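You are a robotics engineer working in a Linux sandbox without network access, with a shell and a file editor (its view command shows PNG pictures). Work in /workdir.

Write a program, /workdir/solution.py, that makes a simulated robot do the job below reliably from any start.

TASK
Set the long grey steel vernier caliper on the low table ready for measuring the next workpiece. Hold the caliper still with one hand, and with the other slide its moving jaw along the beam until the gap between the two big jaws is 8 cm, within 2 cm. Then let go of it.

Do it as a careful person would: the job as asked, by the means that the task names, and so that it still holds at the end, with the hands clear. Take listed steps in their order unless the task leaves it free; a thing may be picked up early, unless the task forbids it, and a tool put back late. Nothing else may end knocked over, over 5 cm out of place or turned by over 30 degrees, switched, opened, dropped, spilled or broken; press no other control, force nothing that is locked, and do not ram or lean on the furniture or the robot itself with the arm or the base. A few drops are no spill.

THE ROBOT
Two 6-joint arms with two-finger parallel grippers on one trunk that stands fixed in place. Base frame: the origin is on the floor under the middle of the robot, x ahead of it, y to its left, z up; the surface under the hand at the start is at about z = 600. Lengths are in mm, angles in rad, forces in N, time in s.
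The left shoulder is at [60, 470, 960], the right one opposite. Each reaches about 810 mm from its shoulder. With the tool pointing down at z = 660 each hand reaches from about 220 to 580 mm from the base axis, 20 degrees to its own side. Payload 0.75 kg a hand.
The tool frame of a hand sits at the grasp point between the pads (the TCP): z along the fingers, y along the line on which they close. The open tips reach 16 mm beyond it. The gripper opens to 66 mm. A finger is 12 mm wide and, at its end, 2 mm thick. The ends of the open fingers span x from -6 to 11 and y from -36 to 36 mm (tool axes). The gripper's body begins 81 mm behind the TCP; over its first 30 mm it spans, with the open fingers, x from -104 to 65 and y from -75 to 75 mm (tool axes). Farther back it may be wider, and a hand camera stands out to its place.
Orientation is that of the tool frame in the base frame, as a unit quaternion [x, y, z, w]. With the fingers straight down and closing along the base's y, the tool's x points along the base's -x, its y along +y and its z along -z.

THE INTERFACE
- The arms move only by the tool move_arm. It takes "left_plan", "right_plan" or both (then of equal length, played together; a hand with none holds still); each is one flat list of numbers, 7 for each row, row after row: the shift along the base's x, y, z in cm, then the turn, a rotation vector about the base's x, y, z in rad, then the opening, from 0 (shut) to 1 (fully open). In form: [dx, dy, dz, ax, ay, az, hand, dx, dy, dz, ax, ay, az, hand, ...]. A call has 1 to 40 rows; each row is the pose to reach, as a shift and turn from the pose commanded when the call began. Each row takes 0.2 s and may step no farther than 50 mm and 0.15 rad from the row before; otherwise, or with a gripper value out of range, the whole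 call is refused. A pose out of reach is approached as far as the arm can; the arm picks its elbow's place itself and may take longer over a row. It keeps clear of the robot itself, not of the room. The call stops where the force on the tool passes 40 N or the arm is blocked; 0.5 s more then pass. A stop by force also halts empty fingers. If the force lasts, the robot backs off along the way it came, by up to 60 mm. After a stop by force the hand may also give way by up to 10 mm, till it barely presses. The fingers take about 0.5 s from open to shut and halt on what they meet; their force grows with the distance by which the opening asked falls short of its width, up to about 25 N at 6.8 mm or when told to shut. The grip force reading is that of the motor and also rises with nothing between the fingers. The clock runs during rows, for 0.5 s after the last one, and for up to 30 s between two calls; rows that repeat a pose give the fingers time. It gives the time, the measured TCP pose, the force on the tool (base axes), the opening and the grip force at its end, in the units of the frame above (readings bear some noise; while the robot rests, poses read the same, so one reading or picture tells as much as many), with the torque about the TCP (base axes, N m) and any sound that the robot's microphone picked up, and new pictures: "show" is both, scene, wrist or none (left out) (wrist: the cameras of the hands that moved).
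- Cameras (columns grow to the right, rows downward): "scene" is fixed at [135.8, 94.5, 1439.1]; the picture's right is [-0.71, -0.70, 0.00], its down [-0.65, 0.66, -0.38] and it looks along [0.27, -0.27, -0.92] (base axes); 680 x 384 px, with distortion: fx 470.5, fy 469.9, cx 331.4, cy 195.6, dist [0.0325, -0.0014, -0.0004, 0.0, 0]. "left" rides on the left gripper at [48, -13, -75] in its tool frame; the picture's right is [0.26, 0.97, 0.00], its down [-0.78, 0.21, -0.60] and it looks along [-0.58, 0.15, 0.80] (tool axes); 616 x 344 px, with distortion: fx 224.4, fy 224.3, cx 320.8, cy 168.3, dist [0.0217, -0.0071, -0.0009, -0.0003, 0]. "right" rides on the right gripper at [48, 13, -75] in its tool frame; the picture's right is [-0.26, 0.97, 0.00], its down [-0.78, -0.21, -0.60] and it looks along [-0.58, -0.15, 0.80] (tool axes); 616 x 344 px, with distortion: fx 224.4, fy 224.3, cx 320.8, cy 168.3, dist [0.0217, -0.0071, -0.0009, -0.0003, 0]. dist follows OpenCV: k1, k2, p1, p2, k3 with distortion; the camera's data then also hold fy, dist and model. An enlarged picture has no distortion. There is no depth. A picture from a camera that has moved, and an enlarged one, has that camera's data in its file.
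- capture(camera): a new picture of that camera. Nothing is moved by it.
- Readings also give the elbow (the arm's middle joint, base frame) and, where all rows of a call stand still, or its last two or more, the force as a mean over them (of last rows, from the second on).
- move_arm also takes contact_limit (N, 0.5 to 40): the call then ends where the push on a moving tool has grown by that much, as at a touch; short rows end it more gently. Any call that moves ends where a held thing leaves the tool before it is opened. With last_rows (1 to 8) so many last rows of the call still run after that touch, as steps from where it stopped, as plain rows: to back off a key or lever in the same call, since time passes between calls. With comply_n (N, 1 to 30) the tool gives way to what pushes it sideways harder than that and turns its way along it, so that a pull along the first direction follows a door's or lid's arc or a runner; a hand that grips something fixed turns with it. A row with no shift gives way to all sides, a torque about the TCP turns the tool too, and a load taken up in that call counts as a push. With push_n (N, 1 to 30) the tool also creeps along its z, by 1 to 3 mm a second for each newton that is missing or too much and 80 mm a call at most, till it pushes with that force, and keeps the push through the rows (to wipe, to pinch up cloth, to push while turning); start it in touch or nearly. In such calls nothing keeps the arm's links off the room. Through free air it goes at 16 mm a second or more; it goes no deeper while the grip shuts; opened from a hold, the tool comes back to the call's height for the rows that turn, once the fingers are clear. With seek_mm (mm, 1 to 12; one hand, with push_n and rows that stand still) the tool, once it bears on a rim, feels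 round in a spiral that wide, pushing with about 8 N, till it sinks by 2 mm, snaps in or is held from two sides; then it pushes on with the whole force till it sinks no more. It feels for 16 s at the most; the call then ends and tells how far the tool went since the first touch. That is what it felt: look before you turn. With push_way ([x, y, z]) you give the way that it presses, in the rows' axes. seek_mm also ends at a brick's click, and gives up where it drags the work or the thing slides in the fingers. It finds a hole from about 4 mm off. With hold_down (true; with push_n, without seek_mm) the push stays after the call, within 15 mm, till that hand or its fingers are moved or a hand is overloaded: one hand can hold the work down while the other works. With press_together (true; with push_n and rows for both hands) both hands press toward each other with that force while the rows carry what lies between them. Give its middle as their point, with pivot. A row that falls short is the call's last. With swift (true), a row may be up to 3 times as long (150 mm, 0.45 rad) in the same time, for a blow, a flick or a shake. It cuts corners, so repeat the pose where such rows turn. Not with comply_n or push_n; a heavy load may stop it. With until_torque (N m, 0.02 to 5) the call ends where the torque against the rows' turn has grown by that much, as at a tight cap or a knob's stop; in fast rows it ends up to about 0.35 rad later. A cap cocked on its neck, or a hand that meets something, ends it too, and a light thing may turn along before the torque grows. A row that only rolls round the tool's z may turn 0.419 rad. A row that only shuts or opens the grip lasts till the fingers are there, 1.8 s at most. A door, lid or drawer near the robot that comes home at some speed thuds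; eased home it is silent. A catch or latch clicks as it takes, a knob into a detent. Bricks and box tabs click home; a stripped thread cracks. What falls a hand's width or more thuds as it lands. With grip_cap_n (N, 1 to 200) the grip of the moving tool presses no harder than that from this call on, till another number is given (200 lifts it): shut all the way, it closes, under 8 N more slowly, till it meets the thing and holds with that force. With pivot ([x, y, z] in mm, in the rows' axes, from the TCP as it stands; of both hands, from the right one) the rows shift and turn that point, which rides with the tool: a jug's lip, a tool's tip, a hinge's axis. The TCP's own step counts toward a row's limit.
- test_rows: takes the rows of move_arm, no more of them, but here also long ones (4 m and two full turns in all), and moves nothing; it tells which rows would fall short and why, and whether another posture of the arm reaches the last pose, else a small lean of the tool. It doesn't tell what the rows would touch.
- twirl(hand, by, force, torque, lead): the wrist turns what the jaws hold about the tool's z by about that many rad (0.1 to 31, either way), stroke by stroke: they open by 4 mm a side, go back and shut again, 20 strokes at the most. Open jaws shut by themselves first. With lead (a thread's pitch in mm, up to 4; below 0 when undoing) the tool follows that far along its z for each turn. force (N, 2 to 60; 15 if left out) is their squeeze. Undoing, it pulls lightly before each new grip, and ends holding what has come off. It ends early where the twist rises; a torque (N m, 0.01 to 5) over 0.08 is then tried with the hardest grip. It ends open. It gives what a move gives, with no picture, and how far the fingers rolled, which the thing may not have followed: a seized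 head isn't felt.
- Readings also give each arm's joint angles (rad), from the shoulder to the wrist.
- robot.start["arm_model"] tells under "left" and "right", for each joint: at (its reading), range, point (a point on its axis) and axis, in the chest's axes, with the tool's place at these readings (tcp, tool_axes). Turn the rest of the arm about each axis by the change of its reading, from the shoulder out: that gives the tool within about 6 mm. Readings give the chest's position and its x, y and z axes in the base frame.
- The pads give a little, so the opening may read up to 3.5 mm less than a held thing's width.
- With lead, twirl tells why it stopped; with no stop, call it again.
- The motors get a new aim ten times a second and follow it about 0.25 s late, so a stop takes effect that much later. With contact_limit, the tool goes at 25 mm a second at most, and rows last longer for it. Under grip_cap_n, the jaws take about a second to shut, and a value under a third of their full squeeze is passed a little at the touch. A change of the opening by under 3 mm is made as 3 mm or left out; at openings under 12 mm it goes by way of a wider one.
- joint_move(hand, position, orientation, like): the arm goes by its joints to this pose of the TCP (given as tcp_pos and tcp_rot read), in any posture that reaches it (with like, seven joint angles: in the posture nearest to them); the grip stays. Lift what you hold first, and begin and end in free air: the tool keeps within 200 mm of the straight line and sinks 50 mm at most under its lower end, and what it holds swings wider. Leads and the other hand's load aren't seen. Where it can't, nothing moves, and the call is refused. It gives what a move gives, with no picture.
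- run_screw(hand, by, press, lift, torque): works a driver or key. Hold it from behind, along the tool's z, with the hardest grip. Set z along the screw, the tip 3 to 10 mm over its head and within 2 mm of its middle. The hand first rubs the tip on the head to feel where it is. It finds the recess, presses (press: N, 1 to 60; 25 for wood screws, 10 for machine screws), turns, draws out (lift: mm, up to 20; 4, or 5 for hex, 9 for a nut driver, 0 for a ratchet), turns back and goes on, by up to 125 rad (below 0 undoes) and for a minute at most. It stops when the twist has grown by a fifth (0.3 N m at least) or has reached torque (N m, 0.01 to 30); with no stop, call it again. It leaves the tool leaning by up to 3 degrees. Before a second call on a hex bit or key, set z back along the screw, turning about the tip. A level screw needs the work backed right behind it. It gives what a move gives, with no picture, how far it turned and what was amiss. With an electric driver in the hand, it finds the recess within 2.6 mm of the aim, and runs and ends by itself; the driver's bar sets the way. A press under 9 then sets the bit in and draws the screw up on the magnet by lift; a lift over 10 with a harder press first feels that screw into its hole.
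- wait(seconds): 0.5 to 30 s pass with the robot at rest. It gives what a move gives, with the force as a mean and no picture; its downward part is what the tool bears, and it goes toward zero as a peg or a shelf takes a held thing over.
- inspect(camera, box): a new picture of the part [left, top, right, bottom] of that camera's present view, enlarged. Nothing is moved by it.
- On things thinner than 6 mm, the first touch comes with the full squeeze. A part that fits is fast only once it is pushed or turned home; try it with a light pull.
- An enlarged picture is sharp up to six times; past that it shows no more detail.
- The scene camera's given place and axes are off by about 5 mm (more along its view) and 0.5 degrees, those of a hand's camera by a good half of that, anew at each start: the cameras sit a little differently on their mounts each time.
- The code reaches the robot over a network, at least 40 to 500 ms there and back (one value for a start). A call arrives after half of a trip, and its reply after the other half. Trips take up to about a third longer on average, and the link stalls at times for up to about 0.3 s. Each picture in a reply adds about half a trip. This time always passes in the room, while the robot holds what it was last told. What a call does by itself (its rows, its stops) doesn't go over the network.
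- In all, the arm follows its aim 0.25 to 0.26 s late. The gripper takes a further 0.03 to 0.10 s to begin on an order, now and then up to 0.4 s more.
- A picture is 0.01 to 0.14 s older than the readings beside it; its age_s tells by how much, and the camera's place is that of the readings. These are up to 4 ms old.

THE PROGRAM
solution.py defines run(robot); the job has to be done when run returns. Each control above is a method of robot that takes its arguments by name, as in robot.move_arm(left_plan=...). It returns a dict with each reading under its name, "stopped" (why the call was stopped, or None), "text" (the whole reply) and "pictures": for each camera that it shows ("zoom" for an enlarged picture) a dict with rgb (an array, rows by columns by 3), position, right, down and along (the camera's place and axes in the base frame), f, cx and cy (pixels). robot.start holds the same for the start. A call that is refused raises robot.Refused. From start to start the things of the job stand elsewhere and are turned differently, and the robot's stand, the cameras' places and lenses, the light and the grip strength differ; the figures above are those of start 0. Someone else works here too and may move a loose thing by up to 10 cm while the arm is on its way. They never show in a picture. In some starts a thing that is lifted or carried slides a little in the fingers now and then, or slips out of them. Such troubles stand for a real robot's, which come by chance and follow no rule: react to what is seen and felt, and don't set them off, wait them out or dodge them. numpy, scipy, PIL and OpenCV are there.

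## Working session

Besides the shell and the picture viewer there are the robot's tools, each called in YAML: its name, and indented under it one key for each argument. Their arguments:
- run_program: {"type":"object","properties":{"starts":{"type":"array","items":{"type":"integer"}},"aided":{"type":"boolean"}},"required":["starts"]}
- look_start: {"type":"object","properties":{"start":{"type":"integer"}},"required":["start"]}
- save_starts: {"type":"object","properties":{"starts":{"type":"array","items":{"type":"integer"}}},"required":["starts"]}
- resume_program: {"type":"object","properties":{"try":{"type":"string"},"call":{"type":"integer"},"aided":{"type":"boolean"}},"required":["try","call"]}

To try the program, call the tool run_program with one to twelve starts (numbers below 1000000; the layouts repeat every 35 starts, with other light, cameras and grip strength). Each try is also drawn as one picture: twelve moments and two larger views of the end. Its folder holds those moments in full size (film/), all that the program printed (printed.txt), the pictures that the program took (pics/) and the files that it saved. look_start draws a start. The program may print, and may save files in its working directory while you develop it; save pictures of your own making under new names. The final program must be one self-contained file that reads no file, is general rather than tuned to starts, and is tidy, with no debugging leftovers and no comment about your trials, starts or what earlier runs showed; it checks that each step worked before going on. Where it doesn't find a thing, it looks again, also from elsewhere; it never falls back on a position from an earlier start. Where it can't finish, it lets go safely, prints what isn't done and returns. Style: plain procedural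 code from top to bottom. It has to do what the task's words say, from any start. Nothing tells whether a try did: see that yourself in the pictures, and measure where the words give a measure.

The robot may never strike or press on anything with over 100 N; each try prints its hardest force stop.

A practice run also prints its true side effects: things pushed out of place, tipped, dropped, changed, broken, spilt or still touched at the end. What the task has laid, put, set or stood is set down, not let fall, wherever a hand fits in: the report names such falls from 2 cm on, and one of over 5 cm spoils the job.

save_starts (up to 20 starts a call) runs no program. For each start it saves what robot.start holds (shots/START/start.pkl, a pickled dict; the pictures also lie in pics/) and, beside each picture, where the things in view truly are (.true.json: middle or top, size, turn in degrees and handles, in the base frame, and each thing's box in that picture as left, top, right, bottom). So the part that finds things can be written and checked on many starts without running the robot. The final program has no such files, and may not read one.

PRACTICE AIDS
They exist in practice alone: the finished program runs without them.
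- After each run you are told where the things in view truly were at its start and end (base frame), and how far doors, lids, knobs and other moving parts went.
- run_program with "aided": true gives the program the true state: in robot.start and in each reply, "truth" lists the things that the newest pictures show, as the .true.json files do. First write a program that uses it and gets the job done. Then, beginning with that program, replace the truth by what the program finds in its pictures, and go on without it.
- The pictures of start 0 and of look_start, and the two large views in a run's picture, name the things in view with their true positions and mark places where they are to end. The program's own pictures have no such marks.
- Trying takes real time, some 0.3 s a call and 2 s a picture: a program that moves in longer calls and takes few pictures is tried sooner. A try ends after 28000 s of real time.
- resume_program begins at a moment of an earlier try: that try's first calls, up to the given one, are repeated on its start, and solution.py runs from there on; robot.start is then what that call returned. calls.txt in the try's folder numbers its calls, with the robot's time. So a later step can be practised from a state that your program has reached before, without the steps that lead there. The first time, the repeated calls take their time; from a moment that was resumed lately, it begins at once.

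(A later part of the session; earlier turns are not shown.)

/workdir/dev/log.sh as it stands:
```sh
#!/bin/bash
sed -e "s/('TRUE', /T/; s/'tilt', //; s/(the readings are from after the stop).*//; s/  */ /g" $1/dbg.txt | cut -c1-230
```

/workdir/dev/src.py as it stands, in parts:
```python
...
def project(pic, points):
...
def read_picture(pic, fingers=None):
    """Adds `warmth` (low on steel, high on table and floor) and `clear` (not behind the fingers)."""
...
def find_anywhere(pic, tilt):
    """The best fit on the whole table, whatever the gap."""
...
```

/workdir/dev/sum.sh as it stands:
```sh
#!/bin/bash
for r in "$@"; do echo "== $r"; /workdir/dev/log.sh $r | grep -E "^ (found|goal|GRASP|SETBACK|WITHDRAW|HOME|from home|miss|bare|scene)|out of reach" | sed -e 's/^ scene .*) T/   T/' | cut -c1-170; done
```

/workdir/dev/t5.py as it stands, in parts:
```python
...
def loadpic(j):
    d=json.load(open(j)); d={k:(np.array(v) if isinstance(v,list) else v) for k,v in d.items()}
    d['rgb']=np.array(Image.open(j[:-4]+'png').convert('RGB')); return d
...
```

```bash
cd /workdir; dev/sum.sh runs/025_start1 runs/025_start3 runs/025_start6 runs/025_start10 runs/025_start11
```

```text
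== runs/025_start1
   T[253.0, -146.0], 96.0, 0, [600.0, 607.0], 2.0)
 found ([269.5, -144.3, 600.3], [96.2, 0.1, 0.1], 'gap 3.9 match 0.81 n 409 jaws 0.59')
 HOME [ 269.5 -144.3 96.2]
 goal [ 299.5 -159.3 96.2] dist 33.5
 GRASP right 125 [-12. 5.] 0
 SETBACK the caliper is not where it was seen
   T[313.0, -178.0], 97.0, 0, [600.0, 607.0], 4.1)
 found ([330.3, -176.1, 602.7], [97.6, 0.0, -0.1], 'gap 5.3 match 0.96 n 487 jaws 1.00')
 HOME [ 330.3 -176.1 97.6]
 GRASP left 289.0 [0. 0.] 1
 bare 0 [ 1.2 1.4 1.7 6.1 6.1 16.4]
 miss [ 5. 2.3 -3.2] [-0. -0.7 -0. ] friction 10.0
 GRASP right 96.9 [-30. 4.] 0
 miss [0.9 0.2 4.6] [ 0.3 -0.6 0.1] friction 11.7
   T[311.0, -177.0], 97.0, 0, [600.0, 607.0], 79.8)
 found ([327.5, -175.3, 603.3], [97.3, 0.0, -0.1], 'gap 80.8 match 0.98 n 513 jaws 1.00')
 from home 2.2
== runs/025_start3
   T[345.0, -74.0], 122.0, 0, [600.0, 607.0], 2.0)
 found ([340.5, -64.2, 598.1], [122.7, 0.1, -0.1], 'gap 2.1 match 0.89 n 379 jaws 1.00')
 HOME [340.5 -64.2 122.7]
 goal [ 321.2 -114.9 102.7] dist 54.9
 GRASP left 145 [0. 0.] 0
 SETBACK the caliper is not where it was seen
   T[372.0, -120.0], 100.0, 0, [600.0, 607.0], 6.0)
 found ([367.1, -109.9, 597.9], [100.7, 0.0, -0.1], 'gap 5.7 match 0.97 n 492 jaws 1.00')
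 HOME [ 367.1 -109.9 100.7]
 goal [ 325.4 -127.5 90.7] dist 27.5
 GRASP left 185 [0. 0.] 0
 bare 0 [ 3.7 4.1 4.4 4.8 5.2 13.6]
 miss [ 1.1 -0.3 3.3] [-0.4 -0.1 -0.2] friction 10.2
   T[333.0, -139.0], 90.0, 0, [600.0, 607.0], 6.0)
 found ([328.5, -129.6, 597.5], [90.3, 0.0, 0.2], 'gap 6.0 match 0.99 n 499 jaws 0.99')
 GRASP left 289.0 [0. 0.] 1
 bare 0 [1.3 1.4 1.4 1.7 1.8 3.4]
 miss [2.1 1.8 1.8] [ 0. -0.2 -0.4] friction 11.5
 GRASP right 97.6 [-30. 0.] 0
 miss [-1.1 -0.7 -5.1] [-0.6 0. 0.5] friction 11.3
   T[329.0, -138.0], 90.0, 0, [600.0, 607.0], 75.8)
 found ([327.4, -128.3, 598.3], [91.3, 0.0, 0.1], 'gap 75.3 match 0.98 n 512 jaws 0.98')
 goal [ 367.1 -109.9 100.7] dist 27.0 left 0.0
 GRASP right 65 [-12. 0.] 0
 bare 0 [ 8.4 8.6 8.8 9.5 10.2 10.8]
 miss [ 1.6 0.3 -3. ] [ 0.1 -0.5 0.3] friction 9.9
   T[373.0, -116.0], 100.0, 0, [600.0, 607.0], 75.4)
 found ([368.9, -106.1, 597.6], [100.7, 0.1, 0.0], 'gap 75.0 match 0.98 n 509 jaws 0.98')
 from home 4.1
== runs/025_start6
   T[395.0, -88.0], 139.0, 0, [600.0, 607.0], 2.0)
 found ([397.8, -91.4, 602.7], [138.0, -0.1, 0.0], 'gap 3.5 match 0.75 n 373 jaws 0.60')
 HOME [397.8 -91.4 138.1]
 goal [ 319.9 -141. 98. ] dist 71.4
 GRASP left 145 [12. 0.] 0
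 SETBACK the caliper is out of reach
   T[444.0, -137.0], 143.0, 0, [600.0, 607.0], 7.6)
 found ([448.0, -139.9, 604.0], [142.8, -0.0, -0.0], 'gap 8.1 match 0.97 n 491 jaws 1.00')
 HOME [ 448. -139.9 142.8]
 goal [ 374.5 -181.9 102.8] dist 73.0
 GRASP right 145 [-12. 0.] 0
 bare 0 [ 7.6 9.2 9.8 10.2 10.4 15.1]
 miss [0. 0.3 1.8] [-0.2 0.1 -0.1] friction 9.6
   T[366.0, -182.0], 102.0, 0, [600.0, 607.0], 7.6)
 found ([370.2, -184.9, 602.0], [102.0, -0.0, -0.0], 'gap 8.0 match 0.97 n 491 jaws 1.00')
 GRASP left 289.0 [0. 7.] 1
 bare 2 [ 1.9 2. 6.1 18.3 21.9 25.6]
 miss [-0.9 -0.7 11.5] [ 0.5 -0.1 0.7] friction 8.4
 GRASP right 99.6 [-30. 0.] 0
 miss [-1.1 3.4 2.2] [ 0.3 0.1 -0.4] friction 11.9
   T[361.0, -182.0], 101.0, 0, [600.0, 607.0], 81.1)
 found ([364.5, -185.3, 602.0], [100.5, -0.0, -0.1], 'gap 82.4 match 0.97 n 507 jaws 1.00')
 goal [ 448. -139.9 142.8] dist 75.6 left 0.0
 GRASP right 65 [0. 0.] 0
 bare 0 [ 7.6 7.6 8.5 8.5 10.5 11.8]
 miss [ 2.1 -0.1 3.2] [ 0.2 0.1 -0.1] friction 9.6
   T[440.0, -139.0], 143.0, 0, [600.0, 607.0], 81.1)
 found ([443.7, -142.7, 603.8], [142.3, -0.1, -0.0], 'gap 82.6 match 0.97 n 506 jaws 1.00')
 from home 4.2
== runs/025_start10
   T[482.0, -69.0], 162.0, 0, [600.0, 607.0], 2.0)
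 found ([483.3, -71.0, 602.6], [162.5, 0.1, 0.0], 'gap 2.2 match 0.86 n 367 jaws 1.00')
 HOME [483.3 -71. 162.6]
 goal [352.5 197.1 252.6] dist 176.6
 GRASP right 205 [12. -5.] 0
 bare 0 [ 8.3 11.3 11.4 11.9 12.1 13.4]
 miss [ 0.7 0.9 -0.1] [ 0.5 -0. 0.1] friction 12.4
   T[347.0, 207.0], -107.0, 0, [600.0, 607.0], 2.0)
 found ([345.0, 205.0, 602.8], [-106.5, -0.2, -0.0], 'gap 1.5 match 0.99 n 421 jaws 1.00')
 GRASP right 289.0 [ 0. -7.] 1
 bare 0 [4.4 4.6 4.6 4.9 5.4 7.8]
 miss [0.3 0.6 2.1] [-0.8 -0.2 -0.6] friction 13.0
 GRASP left 93.1 [-30. 0.] 0
 miss [-1. 0.4 -4. ] [ 0.2 0.1 -0.7] friction 11.1
   T[345.0, 207.0], -107.0, 0, [600.0, 607.0], 82.0)
 found ([342.9, 204.3, 603.2], [-106.8, -0.2, -0.1], 'gap 82.0 match 0.98 n 514 jaws 1.00')
 goal [483.3 -71. 162.6] dist 182.1 left 0.0
 GRASP right 245 [0. 0.] 0
 bare 3 [13.9 16.6 17.4 23.3 26.6 27.4]
 miss [ 0.6 0.7 -0.2] [-0.1 -0.2 -0.5] friction 10.3
   T[487.0, -65.0], 163.0, 0, [600.0, 607.0], 80.9)
 found ([486.6, -69.3, 603.1], [162.8, 0.1, -0.0], 'gap 81.6 match 0.89 n 463 jaws 0.99')
 from home 3.3
== runs/025_start11
   T[438.0, -10.0], 169.0, 0, [600.0, 607.0], 2.0)
 found ([450.1, -13.9, 601.2], [168.4, -0.1, 0.1], 'gap 2.4 match 0.88 n 377 jaws 1.00')
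 HOME [450.1 -13.9 168.4]
 goal [355.9 190.2 248.4] dist 142.8
 GRASP left 125 [12. 5.] 0
 bare 0 [14.9 14.9 16.8 17.5 17.6 18.9]
 miss [ 1.6 -0. -1.9] [-1.8 -0.2 0.2] friction 9.1
   T[345.0, 195.0], -110.0, 0, [600.0, 607.0], 1.9)
 found ([356.2, 193.7, 596.2], [-109.8, 0.0, -0.0], 'gap 1.8 match 0.97 n 416 jaws 1.00')
 GRASP right 289.0 [ 0. -7.] 1
 bare 0 [ 5.6 6.3 8.4 8.5 9.4 10.4]
 miss [-1.3 0.9 6.7] [-0.7 -0.1 0.1] friction 9.8
 GRASP left 93.4 [-30. 0.] 0
 miss [ 0.3 -1.4 -8.6] [ 3.5 0. -0.1] friction 10.2
   T[349.0, 190.0], -111.0, 0, [600.0, 607.0], 79.0)
 found ([361.8, 187.7, 598.8], [-111.0, 0.0, 0.0], 'gap 78.6 match 0.99 n 514 jaws 1.00')
 goal [450.1 -13.9 168.4] dist 143.4 left 0.0
 GRASP left 205 [-12. 5.] 0
 bare 0 [4.2 4.3 5.4 5.6 6.4 9.8]
 miss [ 1.2 -2.4 -7.5] [-0.4 0.3 -0.1] friction 9.3
   T[438.0, -8.0], 168.0, 0, [600.0, 607.0], 79.0)
 found ([448.7, -11.5, 601.2], [167.2, -0.1, 0.1], 'gap 78.8 match 0.87 n 454 jaws 1.00')
 from home 6.0
```

```bash
cd /workdir; dev/log.sh runs/025_start9 | grep -B16 -m1 "SETBACK a move" | cut -c1-200; echo; dev/log.sh runs/025_start7 | grep -B14 -A4 -m1 "WITHDRAW" | cut -c1-200;  echo; dev/log.sh runs/025_start7 | grep -B12 -A2 -m1 "grip was lost" | cut -c1-200; ls runs/025_start12/pics | head -20; ls runs/025_start7/pics | tail -20
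```

```text
 bare 3 [19.1 19.2 19.6 20.6 22.6 23. ]
 sight ([346.6, -78.0, 600.0], [86.9, 1.9, 0.0], 'gap 2.1 match 0.63 n 159 jaws 0.41')
 miss [0.4 0.9 2.4] [-0.3 -0.2 0.2] friction 13.3
 34.2 left d [0. 0. 0.] [0. 0. 0.] -> [352. 49.3 619.4] F [-3.0, 3.8, 0.9] w 26.6 T[345.0, -79.0], 85.0, 0, [600.0, 607.0], 2.0) 
 35.4 left d [ 0. 0. -2.] [0. 0. 0.] -> [352. 49.2 619.5] F [-4.7, 4.9, 4.5] w 26.6 T[345.0, -79.0], 85.0, 0, [600.0, 607.0], 2.0) 
 36.5 left d [ 0. 0. -2.] [0. 0. 0.] -> [352.1 49. 619.5] F [-7.5, 9.0, 8.0] w 26.6 T[345.0, -79.0], 85.0, 0, [600.0, 607.0], 2.0) 
 37.7 left d [-0. 0. -2.] [0. 0. 0.] -> [352.6 48.7 619.3] F [-11.8, 13.9, 12.2] w 26.4 T[345.0, -79.0], 85.0, 0, [600.0, 607.0], 2.0) 
 38.8 left d [-0. 0. -2.] [ 0. -0. 0.] -> [352.8 48.6 619.2] F [-10.5, 13.6, 13.1] w 26.4 T[345.0, -79.0], 85.0, 0, [600.0, 607.0], 2.0) 
 40.0 left d [-0. 0. -2.] [ 0. -0. 0.] -> [353.3 48.3 619.2] F [-15.7, 19.5, 21.5] w 25.7 T[345.0, -79.0], 85.0, 0, [600.0, 607.0], 2.0) 
 41.1 left d [0. 0. 9.8] [0. 0. 0.] -> [353. 48.4 619.3] F [-0.1, -0.7, 1.1] w 26.4 T[345.0, -79.0], 85.0, 0, [600.0, 607.0], 2.0) 
 42.7 left d [0 0 0] [0. 0. 0.] -> [353.8 48.6 619.3] F [10.4, -10.8, -0.4] w 16.3 T[342.0, -79.0], 85.0, 0, [598.0, 608.0], 2.0) 
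 44.4 left d [-10. -15.1 3. ] [-0. -0. 2.5] -> [340.9 40.2 619.5] F [-6.7, 9.6, 2.3] w 16.3 T[334.0, -88.0], 87.0, 1, [598.0, 608.0], 2.3) 
 46.1 left d [ -7.1 -21.7 2.8] [-0.6 -0.3 2.8] -> [334.8 15.8 626.5] F [-9.7, 15.7, 7.0] w 16.3 T[335.0, -112.0], 90.0, 1, [602.0, 618.0], 2.3) 
 47.7 left d [-11. -12.3 -4.2] [0.2 0.5 2.2] -> [325.4 2.8 622.6] F [-10.0, 16.9, 8.6] w 16.3 T[329.0, -126.0], 92.0, 1, [599.0, 613.0], 2.3) 
 49.4 left d [-11.5 -14.2 -0.3] [-0. 0.1 2.7] -> [318.4 -3.3 619.6] F [-11.9, 28.2, 13.8] w 16.6 T[326.0, -131.0], 94.0, 0, [599.0, 608.0], 2.3) 
 50.7 left d [-4.5 -8.1 2.7] [-0.8 -0.1 0.3] -> [318.6 -3.4 619.5] F [6.8, -10.7, -0.7] w 16.6 T[326.0, -131.0], 94.0, 0, [599.0, 608.0], 2.3) stopped in row 3 (left hand): the force on the tool passe
 SETBACK a move was stopped: stopped in row 3 (left hand): the force on the tool passed its limit at 40 N 

 181.2 right d [0. 0. 0.] [0. 0. 0.] -> [310.1 -30.1 613.7] F [3.7, 3.6, -3.4] w 45.9 T[325.0, -118.0], 97.0, 0, [600.0, 607.0], 0.0) 
 182.2 right d [ 0. 0. -2.] [0. 0. 0.] -> [310.2 -30. 613.7] F [2.3, 0.9, 1.9] w 46.2 T[325.0, -118.0], 97.0, 0, [600.0, 607.0], 0.0) 
 183.2 right d [-0. -0. -2.] [-0. 0. 0.] -> [310.5 -29.9 613.8] F [-5.3, -7.0, 8.4] w 45.9 T[325.0, -118.0], 97.0, 0, [600.0, 607.0], 0.0) 
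 184.2 right d [-0. -0. -2.] [-0. 0. -0.] -> [310.9 -29.3 613.9] F [-6.9, -9.6, 11.1] w 45.9 T[325.0, -118.0], 97.0, 0, [600.0, 607.0], -0.0) 
 185.2 right d [-0. -0. -2.] [-0. 0. -0.] -> [311.1 -29. 613.8] F [-6.4, -7.7, 13.3] w 46.2 T[325.0, -118.0], 97.0, 0, [600.0, 607.0], 0.0) 
 186.2 right d [-0. -0. -2.] [-0. 0. -0.] -> [311.3 -28.9 613.7] F [-8.6, -12.9, 19.5] w 46.5 T[325.0, -118.0], 97.0, 0, [600.0, 607.0], -0.0) 
 187.2 right d [0. 0. 8.9] [0. 0. 0.] -> [311.2 -29.3 613.6] F [-1.5, 0.2, 1.1] w 45.9 T[325.0, -118.0], 97.0, 0, [600.0, 607.0], 0.0) 
 188.8 right d [0 0 0] [0. 0. 0.] -> [310.9 -29.2 613.6] F [-0.2, 1.8, -0.2] w 35.4 T[325.0, -118.0], 97.0, 0, [600.0, 607.0], 0.1) 
 190.4 right d [-3. 19.7 2. ] [0. 0. 0.] -> [308.2 -14.7 615.8] F [-7.2, -13.3, 8.5] w 35.1 T[321.0, -118.0], 96.0, 1, [599.0, 610.0], 13.9) 
 192.2 right d [-3.2 25. -0.2] [ 0.4 -0.4 0.5] -> [306.2 10.7 616.4] F [-8.1, -14.2, 9.9] w 35.1 T[325.0, -117.0], 97.0, 1, [600.0, 610.0], 38.4) 
 193.8 right d [-4.2 19.6 -0.8] [0.1 0.1 0.2] -> [304. 31. 616.] F [-9.6, -15.2, 10.4] w 35.1 T[325.0, -117.0], 97.0, 0, [600.0, 609.0], 58.2) 
 195.5 right d [-5. 19.2 -0.4] [-0. 0.3 0.2] -> [301.6 49.3 615.5] F [-8.0, -17.4, 12.1] w 35.1 T[325.0, -117.0], 97.0, 0, [600.0, 608.0], 76.2) 
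 196.5 right d [-2.6 1.1 0.1] [-0.3 0.3 0.3] -> [300.7 51. 615.3] F [-7.4, -16.0, 10.8] w 35.1 T[324.0, -117.0], 97.0, 0, [600.0, 607.0], 77.8) 
 197.5 right d [0. 0. 0.] [0. 0. 0.] -> [297.4 51.6 615.5] F [-1.2, -0.9, -1.3] w 49.5 T[321.0, -117.0], 96.0, 0, [600.0, 607.0], 77.9) stopped in row 1 (right hand): the force on the tool passed its 
 WITHDRAW a move was stopped: stopped in row 1 (right hand): the force on the tool passed its limit at 40 N 
 198.7 right d [0. 0. 0.] [0. 0. 0.] -> [297.8 51.8 615.6] F [-0.7, -0.4, 0.0] w 65.7 T[321.0, -117.0], 96.0, 0, [600.0, 607.0], 77.9) 
 200.3 right d [-0.4 -0.2 30.4] [-0. 0.2 0. ] -> [294.9 46.6 632.5] F [8.6, 13.1, -16.7] w 65.7 T[321.0, -117.0], 96.0, 0, [600.0, 607.0], 77.9) 
 201.9 right d [ 2.5 5. 38.5] [ 0.8 -0.3 0.1] -> [298.4 52.6 668.8] F [8.3, 12.2, -13.6] w 65.7 T[321.0, -117.0], 96.0, 0, [600.0, 607.0], 77.9) 
 203.1 left d [0. 0. 0.] [0. 0. 0.] -> [292.4 179.2 617.4] F [-3.8, 3.6, 2.2] w 42.6 T[321.0, -117.0], 96.0, 0, [600.0, 607.0], 77.9) 

 33.8 right d [ 0. 0. -2.] [0. 0. 0.] -> [316.2 -36.7 616.6] F [2.9, 4.7, -0.1] w 27.3 T[431.0, -88.0], 157.0, 0, [600.0, 607.0], 2.0) 
 34.8 right d [-0. -0. -2.] [-0. 0. 0.] -> [316.5 -36.3 616.7] F [-0.9, 0.6, 4.6] w 27.3 T[431.0, -88.0], 157.0, 0, [600.0, 607.0], 2.0) 
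 35.8 right d [-0. -0. -2.] [-0. 0. 0.] -> [316.5 -36.3 616.7] F [-5.4, -6.5, 9.3] w 27.6 T[431.0, -88.0], 157.0, 0, [600.0, 607.0], 2.0) 
 36.8 right d [-0. -0. -2.] [-0. 0. 0.] -> [316.6 -36.1 616.7] F [-12.8, -17.5, 14.8] w 27.9 T[431.0, -88.0], 157.0, 0, [600.0, 607.0], 2.0) 
 37.9 right d [-0. -0. -2.] [-0. 0. 0.] -> [316.7 -35.9 616.6] F [-15.6, -20.6, 19.6] w 28.2 T[431.0, -88.0], 157.0, 0, [600.0, 607.0], 2.0) 
 38.9 right d [0. 0. 9.] [0. 0. 0.] -> [316.7 -36.2 616.6] F [3.1, 3.1, -0.5] w 27.6 T[431.0, -88.0], 157.0, 0, [600.0, 607.0], 2.0) 
 40.3 right d [0 0 0] [0. 0. 0.] -> [316.5 -36.4 616.7] F [4.0, 5.1, -0.4] w 16.5 T[430.0, -90.0], 156.0, 0, [600.0, 607.0], 2.0) 
 42.3 right d [0.6 4.5 3. ] [ -0. -0. -10.] -> [317. -33.2 616.6] F [7.6, 9.3, -3.5] w 16.5 T[421.0, -106.0], 146.0, 1, [598.0, 608.0], 2.0) 
 44.3 right d [-0. 6.4 3.1] [ 0.4 0.2 -10.2] -> [315.5 -29.5 616.8] F [11.2, 13.5, -6.5] w 16.5 T[411.0, -114.0], 139.0, 1, [598.0, 608.0], -0.0) 
 46.5 right d [0.7 8.3 2.9] [ 0.3 0. -11.7] -> [311.7 -22.5 617.1] F [6.4, 9.3, -2.7] w 18.3 T[404.0, -110.0], 137.0, 1, [598.0, 608.0], -0.0) 
 48.7 right d [3.2 7.7 2.6] [ 1.1 0.2 -11.3] -> [311. -15. 617.7] F [4.9, 8.6, -5.4] w 21.3 T[404.0, -101.0], 137.0, 1, [598.0, 608.0], -0.0) 
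 50.9 right d [2.2 7.3 2. ] [ 0.6 0.2 -11.3] -> [308.7 -8.8 618.3] F [-3.7, -2.2, -0.2] w 24.9 T[400.0, -95.0], 136.0, 0, [599.0, 608.0], -0.0) 
 SETBACK a grip was lost
 52.1 right d [0. 0. 0.] [0. 0. 0.] -> [316.3 -9.8 619.3] F [-3.1, -4.2, -1.6] w 51.0 T[401.0, -96.0], 136.0, 0, [600.0, 607.0], -0.0) 
 53.6 right d [-7.6 1. 26.7] [-0.6 -0.6 5.8] -> [313.5 -8.3 640.4] F [10.3, 15.4, -13.1] w 51.0 T[401.0, -96.0], 136.0, 0, [600.0, 607.0], -0.0) 
000_left.json
000_left.png
000_right.json
000_right.png
000_scene.json
000_scene.png
003_scene.json
003_scene.png
004_zoom.json
004_zoom.png
007_right.json
007_right.png
010_right.json
010_right.png
022_scene.json
022_scene.png
028_scene.json
028_scene.png
029_zoom.json
029_zoom.png
204_scene.json
204_scene.png
205_zoom.json
205_zoom.png
207_scene.json
207_scene.png
208_zoom.json
208_zoom.png
210_scene.json
210_scene.png
211_zoom.json
211_zoom.png
213_scene.json
213_scene.png
214_zoom.json
214_zoom.png
216_scene.json
216_scene.png
217_zoom.json
217_zoom.png
```

```bash
cd /workdir/dev; cat > t7.py <<'E'
from src import *
from t5 import loadpic
import sys
def panel(run,a,b):
    A,B=[read_picture(loadpic('../runs/%s/pics/%s_scene.json'%(run,n))) for n in (a,b)]
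    fit=find_anywhere(A,0.005)
    spots = [(u, 0, 7) for u in range(5, 305, 4)] + [(10, v, 7) for v in range(-48, 0, 4)]
    px=project(A, fit.origin + np.array(spots) @ fit.axes.T)
    ch=map_coordinates(B['warmth']-A['warmth'],[px[:,1],px[:,0]],order=1)
    c=px.mean(0).astype(int); x0,y0=max(c[0]-100,0),max(c[1]-100,0)
    out=[]
    for im in (A['rgb'][...,::-1],B['rgb'][...,::-1],cv2.applyColorMap(np.uint8(np.clip(B['warmth']*400,0,255)),cv2.COLORMAP_JET)):
        im=cv2.resize(np.ascontiguousarray(im[y0:y0+200,x0:x0+200]),(600,600),interpolation=cv2.INTER_CUBIC)
        for p,v in zip(px,ch):
            if v>0.17: cv2.circle(im,tuple(np.int32((p-[x0,y0]+.5)*3)),2,(255,0,255),-1)
        out.append(im)
    return np.hstack(out)
cv2.imwrite('a.png',np.vstack([panel('025_start12','003','022'),panel('025_start7','207','210')]))
E
python3 t7.py
```

```text
(no output)
```

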